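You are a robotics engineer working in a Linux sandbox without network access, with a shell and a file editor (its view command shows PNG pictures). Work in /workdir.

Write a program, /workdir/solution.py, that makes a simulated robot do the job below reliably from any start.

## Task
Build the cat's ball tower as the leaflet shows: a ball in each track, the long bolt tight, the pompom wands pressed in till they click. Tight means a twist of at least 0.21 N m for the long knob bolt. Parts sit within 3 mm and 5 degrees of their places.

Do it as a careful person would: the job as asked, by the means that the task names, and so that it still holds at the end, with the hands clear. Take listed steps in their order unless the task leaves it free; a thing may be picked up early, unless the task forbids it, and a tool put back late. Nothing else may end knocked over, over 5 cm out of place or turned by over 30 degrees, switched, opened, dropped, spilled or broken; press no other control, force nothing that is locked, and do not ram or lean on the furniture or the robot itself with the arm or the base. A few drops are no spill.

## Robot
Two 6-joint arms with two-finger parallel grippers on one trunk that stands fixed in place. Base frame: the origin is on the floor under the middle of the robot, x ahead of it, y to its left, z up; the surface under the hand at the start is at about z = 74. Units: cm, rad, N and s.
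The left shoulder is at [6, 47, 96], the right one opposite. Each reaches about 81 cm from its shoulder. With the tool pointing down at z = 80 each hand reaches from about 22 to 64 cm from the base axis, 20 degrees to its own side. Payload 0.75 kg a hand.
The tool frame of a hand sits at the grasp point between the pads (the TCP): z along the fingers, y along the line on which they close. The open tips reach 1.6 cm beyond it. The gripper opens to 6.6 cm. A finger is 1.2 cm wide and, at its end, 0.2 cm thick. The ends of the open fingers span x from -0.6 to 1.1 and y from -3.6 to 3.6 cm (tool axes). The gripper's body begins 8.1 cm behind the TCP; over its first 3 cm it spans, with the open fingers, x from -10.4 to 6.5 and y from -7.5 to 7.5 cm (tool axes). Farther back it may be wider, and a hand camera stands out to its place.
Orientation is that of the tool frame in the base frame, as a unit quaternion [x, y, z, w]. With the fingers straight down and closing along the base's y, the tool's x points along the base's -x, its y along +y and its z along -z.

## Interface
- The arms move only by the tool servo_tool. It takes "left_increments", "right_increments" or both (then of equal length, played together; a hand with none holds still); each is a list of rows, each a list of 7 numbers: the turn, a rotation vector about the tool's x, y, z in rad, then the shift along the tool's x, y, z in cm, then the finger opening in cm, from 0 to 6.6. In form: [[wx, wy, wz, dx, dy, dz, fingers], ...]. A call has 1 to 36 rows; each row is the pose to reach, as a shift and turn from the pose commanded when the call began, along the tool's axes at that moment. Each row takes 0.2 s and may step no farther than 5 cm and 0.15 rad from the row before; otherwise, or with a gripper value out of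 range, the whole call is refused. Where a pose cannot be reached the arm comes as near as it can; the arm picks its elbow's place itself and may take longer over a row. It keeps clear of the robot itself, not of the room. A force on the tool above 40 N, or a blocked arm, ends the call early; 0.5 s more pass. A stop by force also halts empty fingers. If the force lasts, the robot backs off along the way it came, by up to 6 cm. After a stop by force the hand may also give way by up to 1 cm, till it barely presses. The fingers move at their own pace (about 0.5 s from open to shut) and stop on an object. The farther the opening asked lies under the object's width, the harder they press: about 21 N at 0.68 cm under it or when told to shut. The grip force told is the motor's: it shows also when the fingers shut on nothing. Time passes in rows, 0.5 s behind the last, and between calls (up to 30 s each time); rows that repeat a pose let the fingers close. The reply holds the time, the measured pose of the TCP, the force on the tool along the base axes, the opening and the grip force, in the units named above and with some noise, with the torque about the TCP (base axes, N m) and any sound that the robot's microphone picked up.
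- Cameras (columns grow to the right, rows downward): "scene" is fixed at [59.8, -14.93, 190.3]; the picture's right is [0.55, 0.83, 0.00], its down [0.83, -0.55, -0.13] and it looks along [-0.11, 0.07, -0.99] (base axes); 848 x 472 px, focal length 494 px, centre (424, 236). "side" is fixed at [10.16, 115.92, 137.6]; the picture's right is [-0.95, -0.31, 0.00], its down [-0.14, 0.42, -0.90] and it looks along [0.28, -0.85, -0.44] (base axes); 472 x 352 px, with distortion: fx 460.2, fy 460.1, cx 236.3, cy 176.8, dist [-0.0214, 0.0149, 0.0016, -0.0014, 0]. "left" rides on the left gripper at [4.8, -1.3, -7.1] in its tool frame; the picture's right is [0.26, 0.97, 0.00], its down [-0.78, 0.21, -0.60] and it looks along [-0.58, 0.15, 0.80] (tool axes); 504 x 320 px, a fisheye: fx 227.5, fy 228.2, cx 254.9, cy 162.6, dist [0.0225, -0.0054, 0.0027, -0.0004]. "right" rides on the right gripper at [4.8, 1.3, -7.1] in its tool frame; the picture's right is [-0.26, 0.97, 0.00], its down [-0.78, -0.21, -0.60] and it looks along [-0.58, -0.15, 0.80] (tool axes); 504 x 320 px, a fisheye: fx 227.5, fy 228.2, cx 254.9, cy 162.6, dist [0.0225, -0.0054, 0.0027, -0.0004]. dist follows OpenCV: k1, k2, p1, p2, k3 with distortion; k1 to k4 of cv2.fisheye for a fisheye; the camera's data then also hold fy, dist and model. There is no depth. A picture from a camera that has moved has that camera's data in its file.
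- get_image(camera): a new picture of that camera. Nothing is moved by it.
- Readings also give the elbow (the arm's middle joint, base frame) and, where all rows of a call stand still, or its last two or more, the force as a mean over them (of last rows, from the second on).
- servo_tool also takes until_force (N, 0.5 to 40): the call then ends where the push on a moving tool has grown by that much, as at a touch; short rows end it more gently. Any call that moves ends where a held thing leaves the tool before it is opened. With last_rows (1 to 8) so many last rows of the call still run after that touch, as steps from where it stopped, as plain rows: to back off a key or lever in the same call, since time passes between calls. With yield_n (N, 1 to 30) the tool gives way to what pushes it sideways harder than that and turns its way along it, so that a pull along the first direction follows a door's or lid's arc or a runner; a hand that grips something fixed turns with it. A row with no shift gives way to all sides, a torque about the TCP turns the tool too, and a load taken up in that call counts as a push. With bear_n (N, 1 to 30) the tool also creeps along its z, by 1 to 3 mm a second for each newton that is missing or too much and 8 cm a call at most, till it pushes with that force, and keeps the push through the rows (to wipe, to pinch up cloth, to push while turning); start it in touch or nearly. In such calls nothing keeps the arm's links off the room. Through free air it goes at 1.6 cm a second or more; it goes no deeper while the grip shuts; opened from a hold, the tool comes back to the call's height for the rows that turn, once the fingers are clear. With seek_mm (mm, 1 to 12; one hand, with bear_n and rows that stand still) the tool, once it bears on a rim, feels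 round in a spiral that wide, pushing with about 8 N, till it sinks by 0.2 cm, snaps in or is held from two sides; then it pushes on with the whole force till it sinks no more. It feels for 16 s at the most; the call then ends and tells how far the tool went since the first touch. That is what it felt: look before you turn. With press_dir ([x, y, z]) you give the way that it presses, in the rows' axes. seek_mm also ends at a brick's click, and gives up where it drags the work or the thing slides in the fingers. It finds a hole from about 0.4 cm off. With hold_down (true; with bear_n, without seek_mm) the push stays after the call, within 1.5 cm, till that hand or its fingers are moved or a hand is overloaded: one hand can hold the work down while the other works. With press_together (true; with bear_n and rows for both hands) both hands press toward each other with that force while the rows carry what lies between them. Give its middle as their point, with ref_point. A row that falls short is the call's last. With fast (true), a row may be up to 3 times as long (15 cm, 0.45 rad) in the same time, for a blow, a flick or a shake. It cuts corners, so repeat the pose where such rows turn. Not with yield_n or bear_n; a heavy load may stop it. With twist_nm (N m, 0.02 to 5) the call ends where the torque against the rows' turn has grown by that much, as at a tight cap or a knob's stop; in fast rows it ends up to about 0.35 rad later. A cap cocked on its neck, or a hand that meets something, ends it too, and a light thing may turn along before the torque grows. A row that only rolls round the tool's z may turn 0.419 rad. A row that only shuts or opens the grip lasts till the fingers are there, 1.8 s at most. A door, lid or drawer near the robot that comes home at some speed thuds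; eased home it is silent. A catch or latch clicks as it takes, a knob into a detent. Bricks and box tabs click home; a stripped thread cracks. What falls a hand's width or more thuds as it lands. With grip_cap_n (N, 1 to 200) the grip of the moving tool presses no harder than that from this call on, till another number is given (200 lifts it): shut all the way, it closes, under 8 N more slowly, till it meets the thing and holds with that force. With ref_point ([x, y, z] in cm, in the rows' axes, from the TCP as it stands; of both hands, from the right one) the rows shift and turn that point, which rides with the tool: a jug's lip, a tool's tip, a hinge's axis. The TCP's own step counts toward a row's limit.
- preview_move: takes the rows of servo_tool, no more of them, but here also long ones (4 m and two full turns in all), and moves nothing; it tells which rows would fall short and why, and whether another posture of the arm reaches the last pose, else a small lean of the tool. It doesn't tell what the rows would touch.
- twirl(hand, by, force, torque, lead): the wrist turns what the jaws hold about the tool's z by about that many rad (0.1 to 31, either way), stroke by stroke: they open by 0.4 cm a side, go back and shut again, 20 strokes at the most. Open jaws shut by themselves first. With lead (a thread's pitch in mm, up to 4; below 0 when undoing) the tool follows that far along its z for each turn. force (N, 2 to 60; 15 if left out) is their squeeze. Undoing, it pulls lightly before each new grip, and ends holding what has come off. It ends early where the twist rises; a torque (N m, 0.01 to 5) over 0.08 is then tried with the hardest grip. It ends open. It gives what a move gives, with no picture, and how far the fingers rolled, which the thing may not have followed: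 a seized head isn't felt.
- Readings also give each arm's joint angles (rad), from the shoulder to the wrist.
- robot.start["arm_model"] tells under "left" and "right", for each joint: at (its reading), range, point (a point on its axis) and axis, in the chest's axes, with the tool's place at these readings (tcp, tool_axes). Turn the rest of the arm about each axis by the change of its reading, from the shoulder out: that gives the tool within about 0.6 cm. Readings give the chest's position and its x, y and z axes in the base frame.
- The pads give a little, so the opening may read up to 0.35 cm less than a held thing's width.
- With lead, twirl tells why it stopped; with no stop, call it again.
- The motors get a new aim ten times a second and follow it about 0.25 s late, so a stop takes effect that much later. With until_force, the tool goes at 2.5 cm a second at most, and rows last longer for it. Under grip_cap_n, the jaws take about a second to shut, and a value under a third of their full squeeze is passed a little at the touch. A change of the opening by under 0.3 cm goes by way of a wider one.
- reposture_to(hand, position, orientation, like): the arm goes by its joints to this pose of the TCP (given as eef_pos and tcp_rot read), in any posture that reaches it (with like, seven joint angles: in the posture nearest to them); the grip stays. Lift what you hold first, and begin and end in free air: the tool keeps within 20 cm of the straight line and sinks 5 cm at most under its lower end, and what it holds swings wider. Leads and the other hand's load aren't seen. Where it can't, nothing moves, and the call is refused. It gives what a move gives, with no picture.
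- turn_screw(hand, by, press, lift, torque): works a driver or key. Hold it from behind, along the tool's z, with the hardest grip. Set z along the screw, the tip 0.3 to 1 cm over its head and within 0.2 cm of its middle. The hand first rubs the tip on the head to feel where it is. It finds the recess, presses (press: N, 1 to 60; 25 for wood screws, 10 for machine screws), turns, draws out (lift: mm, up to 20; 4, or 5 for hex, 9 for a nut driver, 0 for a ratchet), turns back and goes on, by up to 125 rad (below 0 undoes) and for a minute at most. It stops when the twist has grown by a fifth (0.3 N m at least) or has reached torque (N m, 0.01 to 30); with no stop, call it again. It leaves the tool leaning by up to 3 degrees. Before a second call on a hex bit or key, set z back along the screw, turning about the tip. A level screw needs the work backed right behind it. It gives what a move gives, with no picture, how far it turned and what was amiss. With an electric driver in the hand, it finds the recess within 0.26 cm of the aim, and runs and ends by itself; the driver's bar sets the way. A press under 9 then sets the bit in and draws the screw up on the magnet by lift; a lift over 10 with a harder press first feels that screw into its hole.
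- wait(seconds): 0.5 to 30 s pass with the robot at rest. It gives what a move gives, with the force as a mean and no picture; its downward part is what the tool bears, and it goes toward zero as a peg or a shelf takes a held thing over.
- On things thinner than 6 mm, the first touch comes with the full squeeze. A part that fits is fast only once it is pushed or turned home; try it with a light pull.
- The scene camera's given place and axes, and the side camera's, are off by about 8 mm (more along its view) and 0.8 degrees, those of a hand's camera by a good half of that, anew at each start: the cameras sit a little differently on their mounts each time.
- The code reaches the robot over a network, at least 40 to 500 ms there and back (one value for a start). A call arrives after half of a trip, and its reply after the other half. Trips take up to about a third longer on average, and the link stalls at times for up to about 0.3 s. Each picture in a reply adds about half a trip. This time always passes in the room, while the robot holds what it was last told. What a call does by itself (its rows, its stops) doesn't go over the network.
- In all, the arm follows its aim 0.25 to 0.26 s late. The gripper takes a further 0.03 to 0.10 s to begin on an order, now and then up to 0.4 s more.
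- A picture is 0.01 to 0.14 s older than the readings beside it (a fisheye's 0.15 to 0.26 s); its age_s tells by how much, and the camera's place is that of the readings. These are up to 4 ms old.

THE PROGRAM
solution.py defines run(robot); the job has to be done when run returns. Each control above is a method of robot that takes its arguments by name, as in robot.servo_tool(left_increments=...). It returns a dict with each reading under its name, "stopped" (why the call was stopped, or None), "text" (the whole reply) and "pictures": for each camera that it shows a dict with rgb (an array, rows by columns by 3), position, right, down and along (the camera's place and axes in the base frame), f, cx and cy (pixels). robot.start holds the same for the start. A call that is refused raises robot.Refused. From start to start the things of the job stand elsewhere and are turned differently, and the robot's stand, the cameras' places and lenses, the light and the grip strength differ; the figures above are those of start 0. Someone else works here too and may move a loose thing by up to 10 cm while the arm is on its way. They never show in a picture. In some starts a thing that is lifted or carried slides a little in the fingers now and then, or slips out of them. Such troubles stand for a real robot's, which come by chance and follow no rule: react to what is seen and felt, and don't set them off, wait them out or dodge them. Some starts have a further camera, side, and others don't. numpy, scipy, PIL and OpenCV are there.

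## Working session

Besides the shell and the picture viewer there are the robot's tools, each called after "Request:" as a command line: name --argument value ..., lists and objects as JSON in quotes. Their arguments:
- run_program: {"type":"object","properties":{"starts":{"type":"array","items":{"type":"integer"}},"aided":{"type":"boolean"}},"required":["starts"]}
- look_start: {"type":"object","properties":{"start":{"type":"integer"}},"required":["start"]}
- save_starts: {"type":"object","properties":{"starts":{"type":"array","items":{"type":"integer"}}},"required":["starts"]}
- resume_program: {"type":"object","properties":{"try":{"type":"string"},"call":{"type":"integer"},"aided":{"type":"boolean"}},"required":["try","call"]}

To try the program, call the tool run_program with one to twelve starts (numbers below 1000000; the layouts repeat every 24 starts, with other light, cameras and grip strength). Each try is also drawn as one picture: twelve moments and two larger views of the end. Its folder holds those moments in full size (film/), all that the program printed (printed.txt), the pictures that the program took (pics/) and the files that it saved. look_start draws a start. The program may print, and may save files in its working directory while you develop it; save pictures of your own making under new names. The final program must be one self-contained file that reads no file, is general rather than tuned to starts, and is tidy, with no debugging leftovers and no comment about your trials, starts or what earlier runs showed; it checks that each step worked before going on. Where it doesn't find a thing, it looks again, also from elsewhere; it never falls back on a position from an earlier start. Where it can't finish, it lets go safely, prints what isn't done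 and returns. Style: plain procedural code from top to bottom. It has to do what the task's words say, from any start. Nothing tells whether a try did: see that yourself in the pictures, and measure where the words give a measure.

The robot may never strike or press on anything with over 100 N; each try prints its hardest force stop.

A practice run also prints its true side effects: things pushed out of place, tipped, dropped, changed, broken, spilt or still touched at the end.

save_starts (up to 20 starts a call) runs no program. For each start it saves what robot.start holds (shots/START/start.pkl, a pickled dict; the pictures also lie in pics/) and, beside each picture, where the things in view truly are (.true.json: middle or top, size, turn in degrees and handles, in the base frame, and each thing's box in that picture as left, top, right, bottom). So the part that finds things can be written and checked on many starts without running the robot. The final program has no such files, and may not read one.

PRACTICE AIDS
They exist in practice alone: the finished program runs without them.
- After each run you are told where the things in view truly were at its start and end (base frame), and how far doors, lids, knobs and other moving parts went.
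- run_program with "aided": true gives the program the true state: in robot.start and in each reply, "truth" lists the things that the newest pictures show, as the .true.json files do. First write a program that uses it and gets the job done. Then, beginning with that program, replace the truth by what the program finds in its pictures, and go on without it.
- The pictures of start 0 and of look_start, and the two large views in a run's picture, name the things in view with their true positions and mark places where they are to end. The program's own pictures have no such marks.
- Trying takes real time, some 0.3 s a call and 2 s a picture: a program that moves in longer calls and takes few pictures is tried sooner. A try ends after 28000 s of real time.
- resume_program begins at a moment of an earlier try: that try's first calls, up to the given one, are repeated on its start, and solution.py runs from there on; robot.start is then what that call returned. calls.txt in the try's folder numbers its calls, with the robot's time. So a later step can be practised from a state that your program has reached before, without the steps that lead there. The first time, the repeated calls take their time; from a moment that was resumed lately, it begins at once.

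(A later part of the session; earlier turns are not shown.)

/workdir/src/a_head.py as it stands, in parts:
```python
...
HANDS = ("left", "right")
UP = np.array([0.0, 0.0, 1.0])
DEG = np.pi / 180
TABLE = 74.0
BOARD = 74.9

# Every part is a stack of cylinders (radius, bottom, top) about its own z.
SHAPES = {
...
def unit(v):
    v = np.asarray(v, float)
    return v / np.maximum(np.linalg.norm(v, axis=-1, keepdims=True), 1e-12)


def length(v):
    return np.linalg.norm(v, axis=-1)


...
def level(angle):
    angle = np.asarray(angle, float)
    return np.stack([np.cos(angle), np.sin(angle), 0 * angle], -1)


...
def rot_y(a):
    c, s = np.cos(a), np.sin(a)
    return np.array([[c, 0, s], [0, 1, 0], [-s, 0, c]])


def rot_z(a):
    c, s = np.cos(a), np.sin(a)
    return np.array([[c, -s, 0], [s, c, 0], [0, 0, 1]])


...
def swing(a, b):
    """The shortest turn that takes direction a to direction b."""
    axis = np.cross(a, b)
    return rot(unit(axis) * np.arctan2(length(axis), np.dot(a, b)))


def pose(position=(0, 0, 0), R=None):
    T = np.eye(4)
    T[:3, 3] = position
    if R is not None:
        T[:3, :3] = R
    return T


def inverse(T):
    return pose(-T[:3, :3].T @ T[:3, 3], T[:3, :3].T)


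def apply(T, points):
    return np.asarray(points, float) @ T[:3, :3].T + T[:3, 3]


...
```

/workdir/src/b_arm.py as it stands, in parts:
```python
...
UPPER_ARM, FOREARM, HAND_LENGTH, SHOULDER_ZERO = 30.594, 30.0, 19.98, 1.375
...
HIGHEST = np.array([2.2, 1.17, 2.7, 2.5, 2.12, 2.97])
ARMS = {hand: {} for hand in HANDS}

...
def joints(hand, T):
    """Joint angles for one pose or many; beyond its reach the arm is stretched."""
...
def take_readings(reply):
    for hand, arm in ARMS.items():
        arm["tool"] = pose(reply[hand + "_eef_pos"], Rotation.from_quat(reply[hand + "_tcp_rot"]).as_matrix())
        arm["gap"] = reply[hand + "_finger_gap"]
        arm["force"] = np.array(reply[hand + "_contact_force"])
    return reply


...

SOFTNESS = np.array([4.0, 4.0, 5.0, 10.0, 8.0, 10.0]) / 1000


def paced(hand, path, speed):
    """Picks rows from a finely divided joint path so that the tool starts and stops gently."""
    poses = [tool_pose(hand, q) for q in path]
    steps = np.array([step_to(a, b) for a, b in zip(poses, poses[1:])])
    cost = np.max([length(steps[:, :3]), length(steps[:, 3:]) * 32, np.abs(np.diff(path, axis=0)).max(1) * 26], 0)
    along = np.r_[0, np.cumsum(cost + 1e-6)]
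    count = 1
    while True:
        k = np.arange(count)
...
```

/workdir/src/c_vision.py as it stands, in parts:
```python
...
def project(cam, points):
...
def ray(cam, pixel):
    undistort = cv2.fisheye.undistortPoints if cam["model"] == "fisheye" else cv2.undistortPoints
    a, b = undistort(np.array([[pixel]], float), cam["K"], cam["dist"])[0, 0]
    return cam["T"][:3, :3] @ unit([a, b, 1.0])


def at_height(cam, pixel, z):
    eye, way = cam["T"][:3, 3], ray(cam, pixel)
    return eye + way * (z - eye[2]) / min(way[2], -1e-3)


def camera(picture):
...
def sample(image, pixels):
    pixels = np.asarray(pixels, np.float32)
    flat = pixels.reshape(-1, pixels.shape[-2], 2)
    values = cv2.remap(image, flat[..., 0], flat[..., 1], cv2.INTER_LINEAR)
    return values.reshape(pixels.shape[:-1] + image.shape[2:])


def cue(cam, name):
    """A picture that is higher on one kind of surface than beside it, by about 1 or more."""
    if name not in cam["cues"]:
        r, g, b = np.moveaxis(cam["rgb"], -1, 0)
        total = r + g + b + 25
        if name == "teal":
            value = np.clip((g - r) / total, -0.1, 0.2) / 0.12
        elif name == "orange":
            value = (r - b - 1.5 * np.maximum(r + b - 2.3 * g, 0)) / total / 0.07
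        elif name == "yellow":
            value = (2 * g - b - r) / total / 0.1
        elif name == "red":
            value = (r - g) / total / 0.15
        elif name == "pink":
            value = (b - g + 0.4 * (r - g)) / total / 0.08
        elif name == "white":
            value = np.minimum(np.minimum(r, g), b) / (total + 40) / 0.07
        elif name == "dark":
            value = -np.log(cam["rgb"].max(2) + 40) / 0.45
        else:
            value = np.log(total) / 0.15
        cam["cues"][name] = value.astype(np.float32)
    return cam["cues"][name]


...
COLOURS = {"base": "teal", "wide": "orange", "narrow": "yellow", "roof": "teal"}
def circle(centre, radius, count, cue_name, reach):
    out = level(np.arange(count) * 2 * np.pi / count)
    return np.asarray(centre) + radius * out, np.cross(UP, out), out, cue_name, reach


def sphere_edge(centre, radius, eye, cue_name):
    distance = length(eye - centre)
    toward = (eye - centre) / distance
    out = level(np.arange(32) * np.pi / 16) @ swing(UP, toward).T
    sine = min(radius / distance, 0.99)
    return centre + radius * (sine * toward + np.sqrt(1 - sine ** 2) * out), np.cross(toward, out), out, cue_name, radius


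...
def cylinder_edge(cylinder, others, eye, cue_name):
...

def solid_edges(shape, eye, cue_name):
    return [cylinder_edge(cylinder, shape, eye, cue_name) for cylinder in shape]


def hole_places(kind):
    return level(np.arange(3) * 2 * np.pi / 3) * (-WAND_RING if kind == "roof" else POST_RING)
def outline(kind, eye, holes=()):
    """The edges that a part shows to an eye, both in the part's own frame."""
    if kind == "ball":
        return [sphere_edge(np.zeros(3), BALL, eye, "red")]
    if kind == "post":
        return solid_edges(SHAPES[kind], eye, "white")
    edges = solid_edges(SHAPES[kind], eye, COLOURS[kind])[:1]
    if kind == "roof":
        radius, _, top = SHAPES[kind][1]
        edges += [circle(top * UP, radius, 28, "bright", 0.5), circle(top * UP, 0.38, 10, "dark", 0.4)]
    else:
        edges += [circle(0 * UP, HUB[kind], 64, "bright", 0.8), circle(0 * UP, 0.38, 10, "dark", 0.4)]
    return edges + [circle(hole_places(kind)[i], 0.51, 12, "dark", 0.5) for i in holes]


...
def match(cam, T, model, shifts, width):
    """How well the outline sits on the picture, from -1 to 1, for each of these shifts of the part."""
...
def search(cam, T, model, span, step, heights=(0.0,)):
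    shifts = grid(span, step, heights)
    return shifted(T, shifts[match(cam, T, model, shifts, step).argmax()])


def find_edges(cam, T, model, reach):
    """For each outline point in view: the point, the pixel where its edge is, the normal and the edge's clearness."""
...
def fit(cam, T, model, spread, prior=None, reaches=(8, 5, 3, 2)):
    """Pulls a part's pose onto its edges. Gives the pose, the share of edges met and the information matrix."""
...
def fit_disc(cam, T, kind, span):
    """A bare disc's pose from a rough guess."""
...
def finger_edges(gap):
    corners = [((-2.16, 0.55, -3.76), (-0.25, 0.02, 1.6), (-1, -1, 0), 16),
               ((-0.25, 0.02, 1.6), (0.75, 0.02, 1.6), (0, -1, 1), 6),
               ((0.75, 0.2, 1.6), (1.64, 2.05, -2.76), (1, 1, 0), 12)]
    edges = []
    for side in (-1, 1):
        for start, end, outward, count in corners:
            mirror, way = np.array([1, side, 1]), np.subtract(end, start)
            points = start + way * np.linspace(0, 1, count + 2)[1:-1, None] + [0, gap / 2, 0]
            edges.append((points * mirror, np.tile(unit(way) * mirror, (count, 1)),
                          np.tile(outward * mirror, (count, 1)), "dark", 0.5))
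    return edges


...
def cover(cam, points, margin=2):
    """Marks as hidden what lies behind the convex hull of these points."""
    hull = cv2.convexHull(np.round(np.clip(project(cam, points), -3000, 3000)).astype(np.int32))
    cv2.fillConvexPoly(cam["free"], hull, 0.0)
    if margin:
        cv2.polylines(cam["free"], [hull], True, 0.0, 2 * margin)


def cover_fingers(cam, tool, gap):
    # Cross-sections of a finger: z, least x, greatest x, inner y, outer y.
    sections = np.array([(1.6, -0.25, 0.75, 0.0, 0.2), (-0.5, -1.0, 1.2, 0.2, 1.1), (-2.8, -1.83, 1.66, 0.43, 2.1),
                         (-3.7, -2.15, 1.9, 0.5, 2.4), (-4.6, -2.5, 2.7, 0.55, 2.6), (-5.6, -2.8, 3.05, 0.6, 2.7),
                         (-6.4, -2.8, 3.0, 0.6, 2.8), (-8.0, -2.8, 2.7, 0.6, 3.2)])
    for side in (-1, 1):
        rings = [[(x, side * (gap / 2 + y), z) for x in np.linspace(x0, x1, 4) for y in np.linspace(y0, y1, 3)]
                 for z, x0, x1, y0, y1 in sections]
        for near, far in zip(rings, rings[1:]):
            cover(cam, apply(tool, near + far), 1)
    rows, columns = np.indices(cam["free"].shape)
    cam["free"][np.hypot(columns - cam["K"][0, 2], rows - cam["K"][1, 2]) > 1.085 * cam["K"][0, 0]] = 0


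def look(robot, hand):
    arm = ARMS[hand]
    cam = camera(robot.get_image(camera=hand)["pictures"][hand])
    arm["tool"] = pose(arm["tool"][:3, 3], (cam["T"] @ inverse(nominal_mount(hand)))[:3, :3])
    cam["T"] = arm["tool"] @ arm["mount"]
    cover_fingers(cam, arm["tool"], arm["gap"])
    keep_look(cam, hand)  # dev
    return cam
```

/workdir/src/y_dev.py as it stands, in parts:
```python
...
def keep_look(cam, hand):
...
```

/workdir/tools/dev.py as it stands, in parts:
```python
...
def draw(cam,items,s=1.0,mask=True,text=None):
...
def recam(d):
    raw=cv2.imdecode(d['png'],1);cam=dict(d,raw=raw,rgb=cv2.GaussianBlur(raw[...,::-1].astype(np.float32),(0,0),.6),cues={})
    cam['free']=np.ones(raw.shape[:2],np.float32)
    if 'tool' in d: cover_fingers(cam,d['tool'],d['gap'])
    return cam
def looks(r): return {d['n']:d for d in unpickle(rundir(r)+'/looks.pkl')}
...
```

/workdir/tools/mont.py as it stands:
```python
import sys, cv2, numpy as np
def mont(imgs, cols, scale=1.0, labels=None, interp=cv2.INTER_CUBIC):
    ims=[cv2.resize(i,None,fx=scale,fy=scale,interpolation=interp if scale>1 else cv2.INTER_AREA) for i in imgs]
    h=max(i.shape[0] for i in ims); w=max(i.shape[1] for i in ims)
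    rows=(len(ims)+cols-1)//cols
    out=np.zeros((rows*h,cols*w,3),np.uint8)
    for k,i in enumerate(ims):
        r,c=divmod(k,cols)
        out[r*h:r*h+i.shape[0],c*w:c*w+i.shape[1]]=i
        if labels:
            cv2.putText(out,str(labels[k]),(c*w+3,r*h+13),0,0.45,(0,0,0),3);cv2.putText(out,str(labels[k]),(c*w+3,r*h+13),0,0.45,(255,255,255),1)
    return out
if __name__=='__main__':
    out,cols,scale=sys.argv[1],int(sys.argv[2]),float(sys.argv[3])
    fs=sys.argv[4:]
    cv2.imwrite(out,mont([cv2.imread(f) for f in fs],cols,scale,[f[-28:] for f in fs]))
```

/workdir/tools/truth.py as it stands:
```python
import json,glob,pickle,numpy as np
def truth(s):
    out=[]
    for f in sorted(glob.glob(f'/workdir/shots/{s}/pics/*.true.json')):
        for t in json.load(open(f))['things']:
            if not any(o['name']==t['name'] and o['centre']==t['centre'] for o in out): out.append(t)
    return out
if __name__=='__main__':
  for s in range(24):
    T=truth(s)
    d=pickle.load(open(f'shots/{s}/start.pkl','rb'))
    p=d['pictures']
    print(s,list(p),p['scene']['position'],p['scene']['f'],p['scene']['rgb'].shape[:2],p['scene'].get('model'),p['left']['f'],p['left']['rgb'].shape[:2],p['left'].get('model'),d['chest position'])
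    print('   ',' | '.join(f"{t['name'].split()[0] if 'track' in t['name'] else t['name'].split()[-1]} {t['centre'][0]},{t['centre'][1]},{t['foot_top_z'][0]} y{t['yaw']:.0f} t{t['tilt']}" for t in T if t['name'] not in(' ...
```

View /workdir/v/a.png

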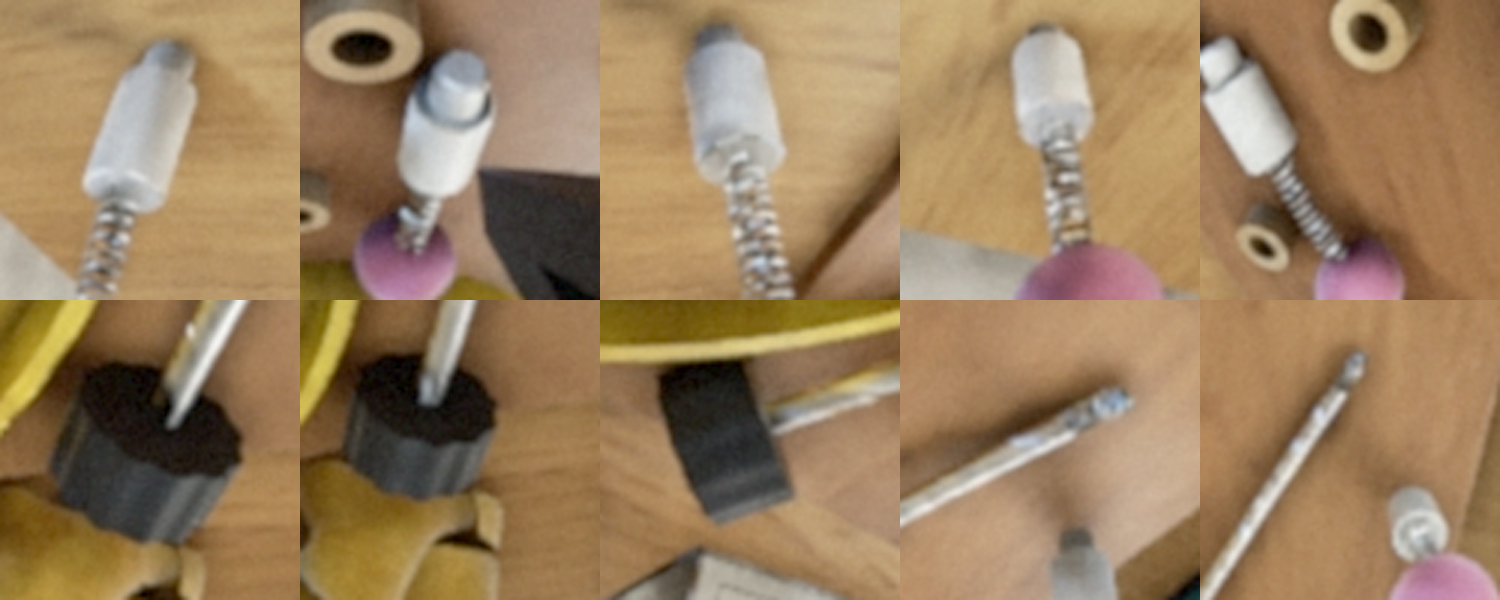

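```bash
cd /workdir && cat > /tmp/p.py <<'E'
import sys; sys.path.insert(0,'/workdir/tools')
from dev import *
from scipy.optimize import least_squares
L=looks('006_0');C={n:recam(L[n]) for n in L}
def tri(obs):
    A=0;b=0
    for n,px in obs:
        w=ray(C[n],px);M=np.eye(3)-np.outer(w,w);A=A+M;b=b+M@C[n]['T'][:3,3]
    p=np.linalg.solve(A,b);return p,[round(float(length(project(C[n],p)-px)),1) for n,px in obs]
k=1.0233
print('pom',tri([(1,(80*k,160*k)),(2,(233*k,146*k)),(3,(246*k,138*k))]))
print('barrel top',tri([(1,(101,73)),(2,(221,61)),(3,(242,75))]))
print('foot',tri([(1,(117,29)),(2,(213,23)),(3,(238,48))]))
print('tip',tri([(5,(262,93)),(4,(269,47)),(10,(258*k,163*k)),(12,(256*k,160*k)),(8,(467*k,36*k))]))
print('knob under',tri([(6,(262,94)),(7,(259,83)),(8,(250,90))]))
def bundle(views,model,p0,iters=5):
    p=np.array(p0,float)
    for it in range(iters):
        D=[]
        for v in views:
            v[1],q,_=fit(C[v[0]],v[1],lambda e:model(p,e),v[2],reaches=(8,5,3) if it<2 else (3,2));v.append(q)
        # coordinate search on summed match
        for j in range(len(p)):
            best=None
            for d in np.array([-2,-1,0,1,2])*.06/(1+it*.7):
                pp=p.copy();pp[j]+=d;s=0
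                for v in views:
                    T,q,_=fit(C[v[0]],v[1],lambda e:model(pp,e),v[2],reaches=(3,))
                    pts,h,nr,c=find_edges(C[v[0]],T,lambda e:model(pp,e),3);m=((project(C[v[0]],apply(T,pts))-h)*nr).sum(1);s+=(c/(1+(m/.8)**2)).mean()
                if best is None or s>best[0]: best=(s,pp)
            p=best[1]
        print(p,[round(v[-1],2) for v in views])
    print([v[1][:3,3] for v in views])
    return [draw(C[v[0]],[(v[1],lambda e:model(p,e))],1,False)[:210] for v in views]
def wand(p,e): return solid_edges([(p[0],-p[1],0),(.8,0,p[2])],e,'white')+[sphere_edge(UP*p[3],p[4],e,'pink')]
b=tri([(1,(101,73)),(2,(221,61)),(3,(242,75))])[0]
V=[[n,pose(b-2.7*UP),[1,1,1,.03,.03,.01]] for n in(1,2,3)]
ims=bundle(V,wand,[.5,.9,2.7,tri([(1,(80*k,160*k)),(2,(233*k,146*k)),(3,(246*k,138*k))])[0][2]-b[2]+2.7,1.3])
def roof(p,e): return solid_edges([(7,-p[0],0)],e,'teal')+[circle(p[1]*UP,p[2],28,'bright',.5),circle(p[1]*UP,p[3],10,'dark',.4)]+[circle(-level(i*2*np.pi/3)*p[4],p[5],12,'dark',.5) for i in range(3)]
V=[]
for n in(10,11,12,13):
    T=pose([38.9,-29.2,76.9],rot_z(88*DEG));T,q,_=fit_disc(C[n],T,'roof',1);V.append([n,T,[1,1,1,.05,.05,.1]])
ims+=bundle(V,roof,[2,1.6,1.5,.38,5,.51],4)[:3]
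cv2.imwrite('v/a.png',mont(ims,3))
E
python3 /tmp/p.py
```

```text
pom (array([ 40.93, -57.28,  81.78]), [5.2, 3.9, 5.0])
barrel top (array([ 40.97, -57.35,  76.34]), [5.7, 4.5, 5.3])
foot (array([ 41.07, -57.42,  72.92]), [5.4, 3.9, 5.0])
tip (array([ 49.38, -25.19,  75.23]), [2.6, 0.2, 1.4, 2.8, 2.5])
knob under (array([ 65.91, -32.09,  76.18]), [1.3, 3.0, 4.5])
[0.56 0.84 2.76 8.02 1.3 ] [0.55, 0.54, 0.77]
[0.52 0.77 2.76 7.98 1.3 ] [0.62, 0.86, 0.85]
[0.52 0.72 2.74 7.93 1.3 ] [0.75, 0.86, 0.85]
[0.52 0.72 2.74 7.93 1.28] [0.84, 0.85, 0.86]
[0.54 0.7  2.72 7.93 1.25] [0.84, 0.84, 0.86]
[array([ 40.41, -57.47,  73.95]), array([ 40.26, -57.42,  74.26]), array([ 40.86, -56.65,  74.78])]
[2.   1.48 1.5  0.38 5.   0.51] [0.98, 0.91, 0.96, 0.8]
[1.96 1.44 1.5  0.34 5.   0.51] [0.98, 0.94, 0.98, 0.9]
[1.94 1.44 1.5  0.37 5.   0.51] [0.98, 0.97, 0.98, 0.92]
[1.98 1.44 1.5  0.37 5.   0.51] [0.98, 0.96, 0.98, 0.93]
[array([ 39.27, -28.87,  77.05]), array([ 38.47, -28.26,  76.96]), array([ 39.04, -28.83,  77.28]), array([ 39.21, -28.85,  77.22])]
```

```bash
cd /workdir && python3 - <<'E'
s=open('/tmp/p.py').read()
s=s[:s.index('k=1.0233')]+s[s.index('def bundle'):s.index('def wand')]
s+='''
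def bolt(p,e):
    sh=[(p[0],0,p[1]),(p[2],-p[3],0)]
    return [cylinder_edge(sh[0],sh,e,'dark'),cylinder_edge(sh[1],sh,e,'white')]
a=np.array([65.91,-32.09,76.18]);t=np.array([49.38,-25.19,75.23])
V=[]
p0=[1.4,1.6,.3,17.9]
for n in(4,6,7,8,9,10):
    T=search(C[n],pose(a,swing(UP,unit(a-t))),lambda e:bolt(p0,e),1,.15);V.append([n,T,[1,1,.1,.03,.03,.1]])
ims=bundle(V,bolt,p0,4)
def wand(p,e): return solid_edges([(p[0],-p[1],0),(.7,0,p[2])],e,'white')+[sphere_edge(UP*p[3],p[4],e,'pink')]
V=[[n,pose(p),[1,1,1,.03,.03,.01]] for n,p in((1,[40.41,-57.47,73.95]),(2,[40.26,-57.42,74.26]),(3,[40.86,-56.65,74.78]))]
for v in V: e=C[v[0]]['T'][:3,3];v[1][:3,3]=e+(v[1][:3,3]-e)*.875
for n,a,b in((1,(316,83),(299,117)),(12,(31,77),(73,146)),(10,(88,54),(105,123))):
    a,b=at_height(C[n],a,75.6),at_height(C[n],b,76);V.append([n,pose(a,swing(UP,unit(b-a))),[1,1,1,.2,.2,.2]])
bundle(V,wand,[.47,.75,2.4,6.95,1.1])
cv2.imwrite('v/a.png',mont(ims,3))
'''
open('/tmp/q.py','w').write(s)
E
python3 /tmp/q.py
```

```text
[ 1.52  1.72  0.3  18.02] [0.78, 0.43, 0.48, 0.78, 0.64, 0.69]
[ 1.59  1.68  0.3  18.09] [0.82, 0.73, 0.71, 0.73, 0.78, 0.93]
[ 1.59  1.71  0.27 18.14] [0.83, 0.85, 0.79, 0.82, 0.84, 0.97]
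[ 1.57  1.71  0.29 18.16] [0.86, 0.83, 0.79, 0.86, 0.84, 0.96]
[array([ 66.04, -32.49,  76.3 ]), array([ 65.86, -32.23,  76.25]), array([ 65.95, -32.18,  76.25]), array([ 65.64, -32.19,  76.07]), array([ 66.09, -32.43,  76.15]), array([ 66.94, -32.47,  76.24])]
[0.47 0.69 2.34 6.83 1.16] [0.69, 0.7, 0.68, 0.26, 0.64, 0.66]
[0.47 0.65 2.3  6.79 1.16] [0.85, 0.84, 0.84, 0.32, 0.8, 0.8]
[0.47 0.68 2.25 6.74 1.19] [0.89, 0.88, 0.84, 0.33, 0.78, 0.83]
[0.47 0.7  2.24 6.71 1.17] [0.87, 0.89, 0.85, 0.39, 0.78, 0.88]
[0.47 0.7  2.2  6.67 1.17] [0.91, 0.89, 0.86, 0.42, 0.77, 0.93]
[array([ 38.88, -56.53,  75.35]), array([ 39.02, -57.92,  75.64]), array([ 40.09, -55.61,  76.49]), array([ 38.92, -45.72,  76.52]), array([ 38.63, -43.24,  77.5 ]), array([ 39.74, -43.94,  77.16])]
```

```bash
cd /workdir && cat > /tmp/q.py <<'E'
import sys; sys.path.insert(0,'/workdir/tools')
from dev import *
L=looks('006_0');ims=[]
for n,m in((16,15),(18,19)):
    cam=recam(L[n]);tool=L[m]['tool']
    Z,X=np.meshgrid(np.arange(-24,7,.05),np.arange(-17,13,.05),indexing='ij')
    uv=project(cam,apply(tool,np.stack([X,0*X,Z],-1))).astype(np.float32)
    im=cv2.remap(cam['raw'],uv[...,0],uv[...,1],cv2.INTER_CUBIC);im=((im/255.)**.5*255).astype(np.uint8)
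    for x in range(-16,13,2):
        for z in range(-24,7,2): cv2.circle(im,((x+17)*20,(z+24)*20),2 if x%10 or z%10 else 4,(0,0,255),-1)
    print(apply(inverse(tool),cam['T'][:3,3]));ims.append(im)
cv2.imwrite('v/a.png',mont(ims,2))
E
python3 /tmp/q.py
```

```text
[-1.97 22.96 12.91]
[ 2.28 23.38 -4.42]
```

View /workdir/v/a.png

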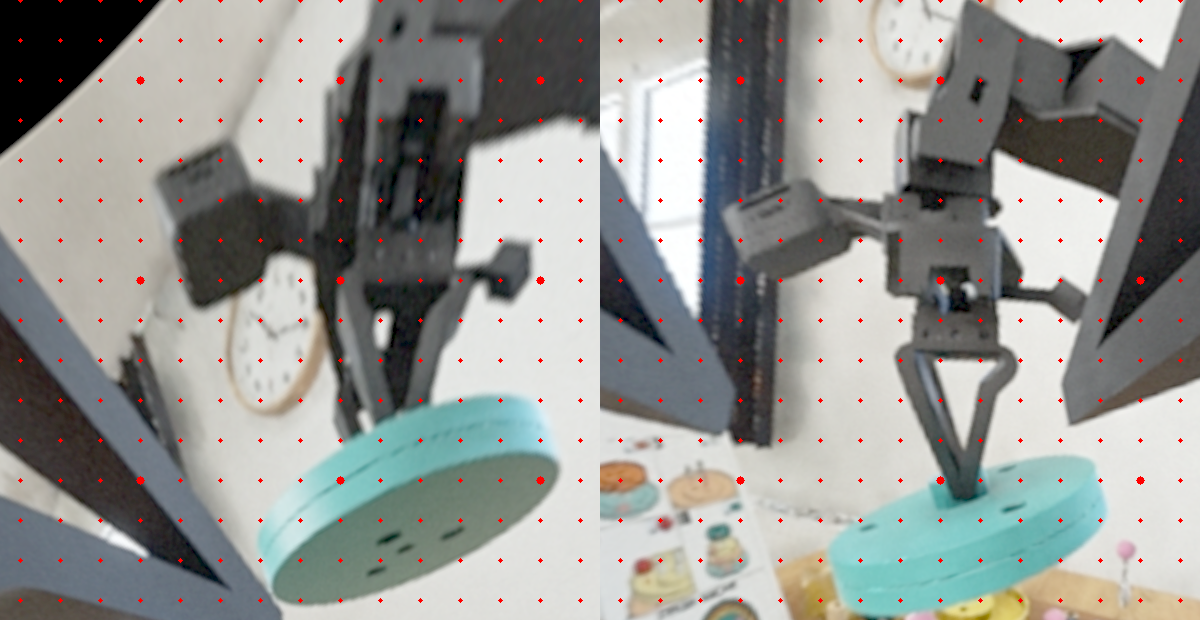

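```bash
cd /workdir && python3 - <<'E'
import re
s=open('src/a_head.py').read()
a=s.index('# Every part');b=s.index('# -----')
s=s[:a]+'''# Every thing is a stack of cylinders (radius, bottom, top) about its own z.
SHAPES = {
    "base": [(11.8, -2.8, 0.0)],
    "wide": [(10.0, -2.0, 0.0)],
    "narrow": [(8.6, -2.0, 0.0)],
    "roof": [(7.0, -2.2, 0.0), (1.5, 0.0, 1.4)],
    "post": [(0.5, -2.4, -1.5), (0.8, -1.5, 1.5), (0.5, 1.5, 2.4)],
    "ball": [(1.1, -1.8, 1.8), (1.8, -1.1, 1.1)],
    "bolt": [(0.3, -18.7, -0.8), (1.5, -0.8, 0.8)],
    "wand": [(0.5, -2.0, -1.2), (0.75, -1.2, 1.2), (0.35, 1.2, 4.7), (1.2, 4.7, 7.2)],
    "tube": [(0.9, -8.0, 0.0)],
    "leaflet": [(26.0, -2.0, 0.0)],
}
DISCS = ("base", "wide", "narrow", "roof")
COUNTS = {"base": 1, "wide": 1, "narrow": 1, "roof": 1, "ball": 3, "wand": 3, "bolt": 1, "post": 9}
HUB = {"base": 7.2, "wide": 5.4, "narrow": 4.0}
POST_RING = 2.4
WAND_RING = 5.0
BALL = 1.8
POMPOM, POMPOM_HEIGHT = 1.25, 5.95


'''+s[b:]
open('src/a_head.py','w').write(s)
s=open('src/c_vision.py').read()
s=s.replace('''    edges = solid_edges(SHAPES[kind], eye, COLOURS[kind])[:1]
''','''    if kind == "wand":
        pompom = sphere_edge(POMPOM_HEIGHT * UP, POMPOM, eye, "pink")
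        return [cylinder_edge(cylinder, shape, eye, "white") for cylinder in shape[:2]] + [pompom]
    if kind == "bolt":
        return [cylinder_edge(shape[0], shape, eye, "steel"), cylinder_edge(shape[1], shape, eye, "dark")]
    if kind == "tube":
        return [cylinder_edge(shape[0], shape, eye, "wood"), circle(0 * UP, 0.38, 10, "dark", 0.4)]
    edges = [cylinder_edge(shape[0], shape, eye, COLOURS[kind])]
''').replace('''    if kind == "ball":
        return [sphere''','''    shape = SHAPES[kind]
    if kind == "ball":
        return [sphere''').replace('return solid_edges(SHAPES[kind], eye, "white")','return [cylinder_edge(cylinder, shape, eye, "white") for cylinder in shape]').replace('SHAPES[kind][1]','shape[1]')
s=s.replace('''def solid_edges(shape, eye, cue_name):
    return [cylinder_edge(cylinder, shape, eye, cue_name) for cylinder in shape]


''','')
s=s.replace('''        elif name == "dark":''','''        elif name == "steel":
            value = (cam["rgb"].min(2) + 10) / (cam["rgb"].max(2) + 30) / 0.2
        elif name == "wood":
            value = (g + 10) / (r + 30) / 0.09
        elif name == "dark":''')
s=s.replace('''    keep_look(cam, hand)''','''    keep_look(cam, hand)''')
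open('src/c_vision.py','w').write(s)
s=open('src/b_arm.py').read()
s=s.replace('''SOFTNESS = np.array([4.0, 4.0, 5.0, 10.0, 8.0, 10.0]) / 1000


''','').replace('''ARMS = {hand''','''SOFTNESS = np.array([4.0, 4.0, 5.0, 10.0, 8.0, 10.0]) / 1000
PINCH = np.array([0.25, 0.0, 1.1])
# Cross-sections of a finger: z, least x, greatest x, inner y, outer y.
FINGER = np.array([(1.6, -0.25, 0.75, 0.0, 0.2), (-0.5, -1.0, 1.2, 0.2, 1.1), (-2.8, -1.83, 1.66, 0.43, 2.1),
                   (-3.7, -2.15, 1.9, 0.5, 2.4), (-4.6, -2.5, 2.7, 0.55, 2.6), (-5.6, -2.8, 3.05, 0.6, 2.7),
                   (-6.4, -2.8, 3.0, 0.6, 2.8), (-8.0, -2.8, 2.7, 0.6, 3.2)])
# Spheres (x, y, z, radius) round the rest of the hand.
PALM = np.array([(0, y, -9.8, 2.5) for y in (-5.3, -2.7, 0, 2.7, 5.3)]
                + [(5.4, y, -8.1, 1.4) for y in (-1.3, 1.3)] + [(-8.8, y, -11.9, 3.0) for y in (-0.7, 0.7)]
                + [(-0.5, 0, -12, 3.7), (0, 0, -16, 3.5), (0, 0, -20, 4.0)])
ARMS = {hand''')
s+='''def hand_spheres(gap):
    """Spheres (x, y, z, radius) in the tool's frame that stand for a hand; its fingers are bare points."""
    heights = np.array([1.6, 1.1, 0.5, -0.2, -1.0, -1.9, -2.8, -3.7, -4.6, -5.6, -6.8])
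    x0, x1, y0, y1 = (np.interp(-heights, -FINGER[:, 0], column) for column in FINGER.T[1:])
    points = [np.stack([x, side * (gap / 2 + y), heights, 0 * x], 1)
              for side in (-1, 1) for x in (x0, (x0 + x1) / 2, x1) for y in (y0, y1)]
    return np.vstack(points + [PALM])


def placed(T, spheres):
    return np.c_[apply(T, spheres[:, :3]), spheres[:, 3]]


def link_spheres(hand, T):
    q = joints(hand, T)
    shoulder, wrist = ARMS[hand]["shoulder"], apply(T, -HAND_LENGTH * UP)
    elbow = shoulder + UPPER_ARM * (rot_z(q[0]) @ rot_y(q[1] - SHOULDER_ZERO))[:, 0]
    return np.c_[np.vstack([np.linspace(shoulder, elbow, 8), np.linspace(elbow, wrist, 8)]), np.full(16, 4.5)]


'''
open('src/b_arm.py','w').write(s)
s=open('src/c_vision.py').read()
a=s.index('    # Cross-sections');b=s.index('    for side in (-1, 1):\n        rings')
s=s[:a]+s[b:]
s=s.replace('in sections]','in FINGER]')
s=s.replace('''def cover_fingers(''','''def cover_spheres(cam, spheres, margin):
    eye = cam["T"][:3, 3]
    for *centre, radius in spheres:
        if unit(centre - eye) @ cam["T"][:3, 2] > 0.2:
            cover(cam, sphere_edge(np.array(centre), radius + margin, eye, "")[0], 0)


def cover_part(cam, kind, T, margin=2):
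    for radius, bottom, top in SHAPES[kind]:
        heights = np.linspace(bottom, top, 2 + int((top - bottom) / 3.5))
        rings = [apply(T, circle(z * UP, radius, 48, "", 0)[0]) for z in heights]
        for lower, upper in zip(rings, rings[1:]):
            cover(cam, np.vstack([lower, upper]), margin)


def cover_arm(cam, hand, margin):
    tool, gap = ARMS[hand]["tool"], ARMS[hand]["gap"]
    cover_spheres(cam, np.vstack([placed(tool, hand_spheres(gap)), link_spheres(hand, tool)]), margin)


def cover_fingers(''')
open('src/c_vision.py','w').write(s)
E
cat > src/d_find.py <<'E'
# ---------------------------------------------------------------- finding things

# What stands out on each thing: its cue, its radius, its place on the thing's axis and how much it has to stand out.
MARKS = {"base": ("teal", 11.8, 0, 0.4), "wide": ("orange", 10.0, 0, 0.3), "narrow": ("yellow", 8.6, 0, 0.3),
         "roof": ("teal", 7.0, 0, 0.4), "ball": ("red", BALL, 0, 0.25), "wand": ("pink", POMPOM, POMPOM_HEIGHT, 0.35),
         "bolt": ("dark", 1.2, 0, 0.3), "post": ("white", 1.0, 0, 0.2), "tube": ("wood", 0.9, 0, 0.08)}
LYING = {"post": (0.8, 0.0), "wand": (1.25, 4 * DEG), "bolt": (1.5, 4 * DEG)}


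def top_view(cam, image, area, z, step):
    """A picture laid out on a level plane, and where each of its pixels lies."""
    x, y = np.meshgrid(np.arange(area[0], area[1], step), np.arange(area[2], area[3], step), indexing="ij")
    points = np.stack([x, y, np.full_like(x, z)], -1)
    return sample(image, project(cam, points)), points


def around(centre, reach):
    return np.array([centre[0] - reach, centre[0] + reach, centre[1] - reach, centre[1] + reach])


def inside(area, point):
    return area[0] <= point[0] <= area[1] and area[2] <= point[1] <= area[3]


def peaks(cam, kind, area, z):
    """The places at this height where a patch of the size of a thing's mark stands out, the clearest first."""
    name, radius, _, least = MARKS[kind]
    padded = area + 2 * radius * np.array([-1, 1, -1, 1])
    view, points = top_view(cam, np.dstack([cue(cam, name) * cam["free"], cam["free"]]), padded, z, radius / 4)
    near, far = (cv2.GaussianBlur(view, (0, 0), sigma) for sigma in (2.0, 5.0))
    contrast = (near[..., 0] - near[..., 1] * far[..., 0] / (far[..., 1] + 1e-6)) / np.maximum(near[..., 1], 0.8)
    top = (contrast > least) & (contrast == ndimage.maximum_filter(contrast, 7))
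    return [point for point in points[top][np.argsort(-contrast[top])] if inside(area, point)]


def resting_poses(cam, kind, pixel, ground):
    """The ways in which a thing may rest with its mark on this pixel: one list standing and one lying."""
    mark = MARKS[kind][2] * UP
    ways = []
    if kind != "bolt":
        ways.append([pose(at_height(cam, pixel, ground - SHAPES[kind][0][1] + mark[2]) - mark)])
    if kind in LYING:
        height, slope = LYING[kind]
        point = at_height(cam, pixel, ground + height)
        turns = [rot_z(heading) @ rot_y(slope - np.pi / 2) for heading in streaks(cam, kind, point)]
        ways.append([pose(point - R @ mark, R) for R in turns])
    return ways


def streaks(cam, kind, point):
    """The two headings along which a lying thing most likely stretches from its mark."""
    name, width, along = {"post": ("white", 1.3, np.linspace(-1.8, 1.8, 7)), "wand": ("white", 1.3, np.linspace(4.8, 7.4, 7)),
                          "bolt": ("steel", 0.75, np.linspace(2, 17, 31))}[kind]
    headings = np.arange(0, 360, 1.5) * DEG
    line = point + (level(headings) - LYING[kind][1] * UP)[:, None] * along[:, None]
    pixels = project(cam, line + np.array([0, -width, width])[:, None, None, None] * level(headings + np.pi / 2)[:, None])
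    values = sample(cue(cam, name), pixels)
    ridge = (np.clip(values[0] - values[1:].max(0), -0.5, 1.2) * (sample(cam["free"], pixels).min(0) > 0.99)).mean(1)
    ridge[ridge < ndimage.maximum_filter1d(ridge, 21, mode="wrap")] = -1
    return headings[np.argsort(-ridge)[:1 if kind == "post" else 2]]


def size_up(cam, kind, pixel, ground):
    """The best resting pose for a thing whose mark shows at this pixel, and how well it fits."""
    def model(eye):
        return outline(kind, eye)

    best = (-1.0, None)
    span = 3.0 if kind in DISCS else 0.75
    for poses in resting_poses(cam, kind, pixel, ground):
        for rough in poses:
            tilt = 0.02 if rough[2, 2] < 0.5 else 0.01
            T, quality, _ = fit(cam, search(cam, rough, model, span, span / 4), model, [2, 2, 0.4, tilt, tilt, 0.2],
                                rough, (4, 2))
            best = max(best, ((quality + match(cam, T, model, np.zeros((1, 3)), 0.3)[0]) / 2, T), key=lambda b: b[0])
    return best


def spot(cam, kind, area, ground=(TABLE + BOARD) / 2):
    """All that looks like this kind of thing in a picture: pairs of score and pose, the best first."""
    places = peaks(cam, kind, area, ground + (1.5 if kind == "bolt" else MARKS[kind][2] - SHAPES[kind][0][1]))
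    seen = [size_up(cam, kind, project(cam, place), ground) for place in places[:3 if kind in DISCS else 25]]
    found = []
    for score, T in sorted(seen, key=lambda pair: -pair[0]):
        if score > 0.15 and all(length(T[:3, 3] - known[:3, 3]) > 1.6 for _, known in found):
            found.append((score, T))
    return found


E
cat > tools/t_find.py <<'E'
from dev import *
from truth import truth
kinds=sys.argv[1].split(',');ims=[]
for s in eval(sys.argv[2]):
    d=pickle.load(open(f'shots/{s}/start.pkl','rb'));take_readings(d);cam=camera(d['pictures']['scene'])
    for h in HANDS: cover_arm(cam,h,1.2)
    TT=truth(s);b=[t for t in TT if 'base' in t['name']][0]['centre'];area=np.array([b[0]-25,b[0]+18.5,b[1]-62,b[1]+58])
    items=[]
    for k in kinds:
        t0=time.time();F=spot(cam,k,area);tr=[t for t in TT if {'ball':'cat ball'}.get(k,k) in t['name']];o=[]
        for sc,T in F[:COUNTS.get(k,1)+3]:
            m=[t for t in tr if length((t['centre']-T[:3,3])[:2])<3.2]
            o.append('%.2f%s%s'%(sc,'L' if T[2,2]<.5 else '',('*' if any((t['tilt']>45)==(T[2,2]<.5) for t in m) else '?') if m else '(%.0f,%.0f)'%tuple((T[:3,3]-b)[:2])))
            if sc>.3: items.append((T,lambda e,k=k:outline(k,e)))
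        vis=sum(sample(cam['free'],project(cam,[t['centre']]))[0]>.9 for t in tr)
        print(s,k,vis,'%.1fs'%(time.time()-t0),*o)
    ims.append(draw(cam,items))
cv2.imwrite('v/a.png',mont(ims[:4],2))
E
cd tools && cd .. && python3 tools/t_find.py post 'range(24)'
```

```text
0 post 4 0.4s 0.93* 0.93* 0.93* 0.91* 0.81* 0.76(-14,-39) 0.75(-13,-51) 0.74* 0.66(13,-27) 0.52(17,-30) 0.50(17,-34) 0.46(12,-18)
1 post 8 0.4s 0.93* 0.93* 0.93* 0.93* 0.93* 0.93* 0.93* 0.90* 0.79(-19,-35) 0.75(13,15) 0.74(-12,-51) 0.48(-22,-36)
2 post 6 0.4s 0.93* 0.93* 0.93* 0.93* 0.91* 0.90* 0.73L? 0.73(0,-23) 0.69(6,-16) 0.69L(19,48) 0.68(-9,-33) 0.58(12,-19)
3 post 5 0.4s 0.93L* 0.93* 0.93* 0.93* 0.79(6,-28) 0.57(8,-31) 0.54(-21,-10) 0.52(18,-30) 0.41(19,-35) 0.40(6,10) 0.39(5,10) 0.39(14,-20)
4 post 5 0.4s 0.93* 0.93* 0.93* 0.90* 0.88* 0.82(11,-23) 0.77L(-15,-18) 0.76(-5,32) 0.71L(3,12) 0.69(1,13) 0.66L(11,-52) 0.50(12,-53)
5 post 8 0.5s 0.93* 0.93* 0.93* 0.93* 0.93* 0.93* 0.89* 0.88* 0.81(3,-22) 0.75(-16,-51) 0.69L(20,43) 0.61(8,-34)
6 post 6 0.4s 0.93* 0.93* 0.92* 0.91L* 0.91L* 0.82* 0.80(-4,-51) 0.79(-19,-41) 0.75(-5,-35) 0.58(-11,-2) 0.54(-4,-11) 0.52(2,-12)
7 post 9 0.4s 0.93* 0.93* 0.93* 0.93* 0.93* 0.93* 0.93* 0.93* 0.92* 0.79(-9,-48) 0.78(-6,-54) 0.71(0,-20)
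8 post 8 0.4s 0.93* 0.93* 0.93* 0.93* 0.93L* 0.93* 0.92* 0.91* 0.80(-9,-49) 0.71(5,-20) 0.50L(18,-3) 0.46(18,-20)
9 post 7 0.4s 0.93* 0.93* 0.92* 0.92* 0.90* 0.85* 0.83(-1,-58) 0.81L* 0.74* 0.74(-19,-56) 0.59L(20,47) 0.58(-8,-42)
10 post 9 0.4s 0.94* 0.94* 0.93* 0.93* 0.93* 0.93* 0.93* 0.93* 0.93* 0.82(7,-50) 0.76(-1,-19) 0.75(-9,-44)
11 post 6 0.4s 0.93* 0.93* 0.93* 0.90* 0.85L* 0.80(-8,-55) 0.77(4,-23) 0.72(-8,-36) 0.72(16,-31) 0.67L(12,-28) 0.66(-8,-40) 0.64L(19,49)
12 post 6 0.4s 0.93* 0.93* 0.93* 0.93* 0.93* 0.93* 0.76(-22,-44) 0.76(-17,-51) 0.70L(19,44) 0.66L(18,50) 0.66L(16,-28) 0.55L(-4,-12)
13 post 5 0.4s 0.93* 0.93* 0.93* 0.93* 0.93* 0.76(-9,-47) 0.75(-11,-35) 0.61(-14,30) 0.56L(-15,-14) 0.55(-4,-42) 0.48(-11,-43) 0.46(9,-4)
14 post 5 0.4s 0.93* 0.93* 0.93* 0.93* 0.84L* 0.82* 0.69(-8,-44) 0.49L(-21,-40) 0.48(-6,-36) 0.46L(19,50) 0.42L(14,-20) 0.42(18,-30)
15 post 8 0.4s 0.93* 0.93* 0.93* 0.93* 0.93* 0.93* 0.93* 0.93* 0.73(0,-23) 0.72(-14,-49) 0.71(-8,-40) 0.61L(19,50)
16 post 7 0.4s 0.93* 0.93* 0.93* 0.93* 0.93* 0.91* 0.89* 0.87* 0.70(-18,-33) 0.69L(19,50) 0.66L(5,-54) 0.64L(17,-28)
17 post 6 0.4s 0.93* 0.93* 0.93* 0.93* 0.93* 0.90* 0.80(-19,-50) 0.64(-0,-19) 0.64L(-22,-35) 0.63L(19,43) 0.63(-22,-36) 0.54L(18,-11)
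18 post 6 0.4s 0.93* 0.93* 0.93* 0.93* 0.92* 0.84(-15,-54) 0.79* 0.72(-24,40) 0.71* 0.70(8,-19) 0.63(2,-23) 0.59L(-15,-8)
19 post 5 0.4s 0.93* 0.93* 0.93* 0.93* 0.92* 0.79(-5,-50) 0.68(13,-18) 0.63(-22,-19) 0.53(4,-22) 0.51(18,-28) 0.51L(20,51) 0.50(18,-33)
20 post 8 0.4s 0.93* 0.93* 0.93L* 0.92L* 0.92* 0.91* 0.91* 0.88* 0.78(-0,-55) 0.74(-7,-52) 0.63(-7,-42) 0.60(-18,-37)
21 post 8 0.4s 0.93* 0.93* 0.92L* 0.91* 0.91* 0.90* 0.82* 0.82L* 0.76(-14,-53) 0.72(5,-47) 0.69(17,-16) 0.68L(-24,-24)
22 post 5 0.4s 0.93* 0.93* 0.93* 0.92* 0.88* 0.80(-19,-11) 0.74(-1,11) 0.66L(-25,-27) 0.65L(20,42) 0.55L(19,48) 0.53L(18,-5) 0.52(-17,-12)
23 post 4 0.4s 0.93* 0.93* 0.93* 0.93L* 0.86(-1,-48) 0.77(-21,-47) 0.73? 0.71(-19,1) 0.70L(18,43) 0.60L(20,40) 0.56(11,-19) 0.54L(17,49)
```

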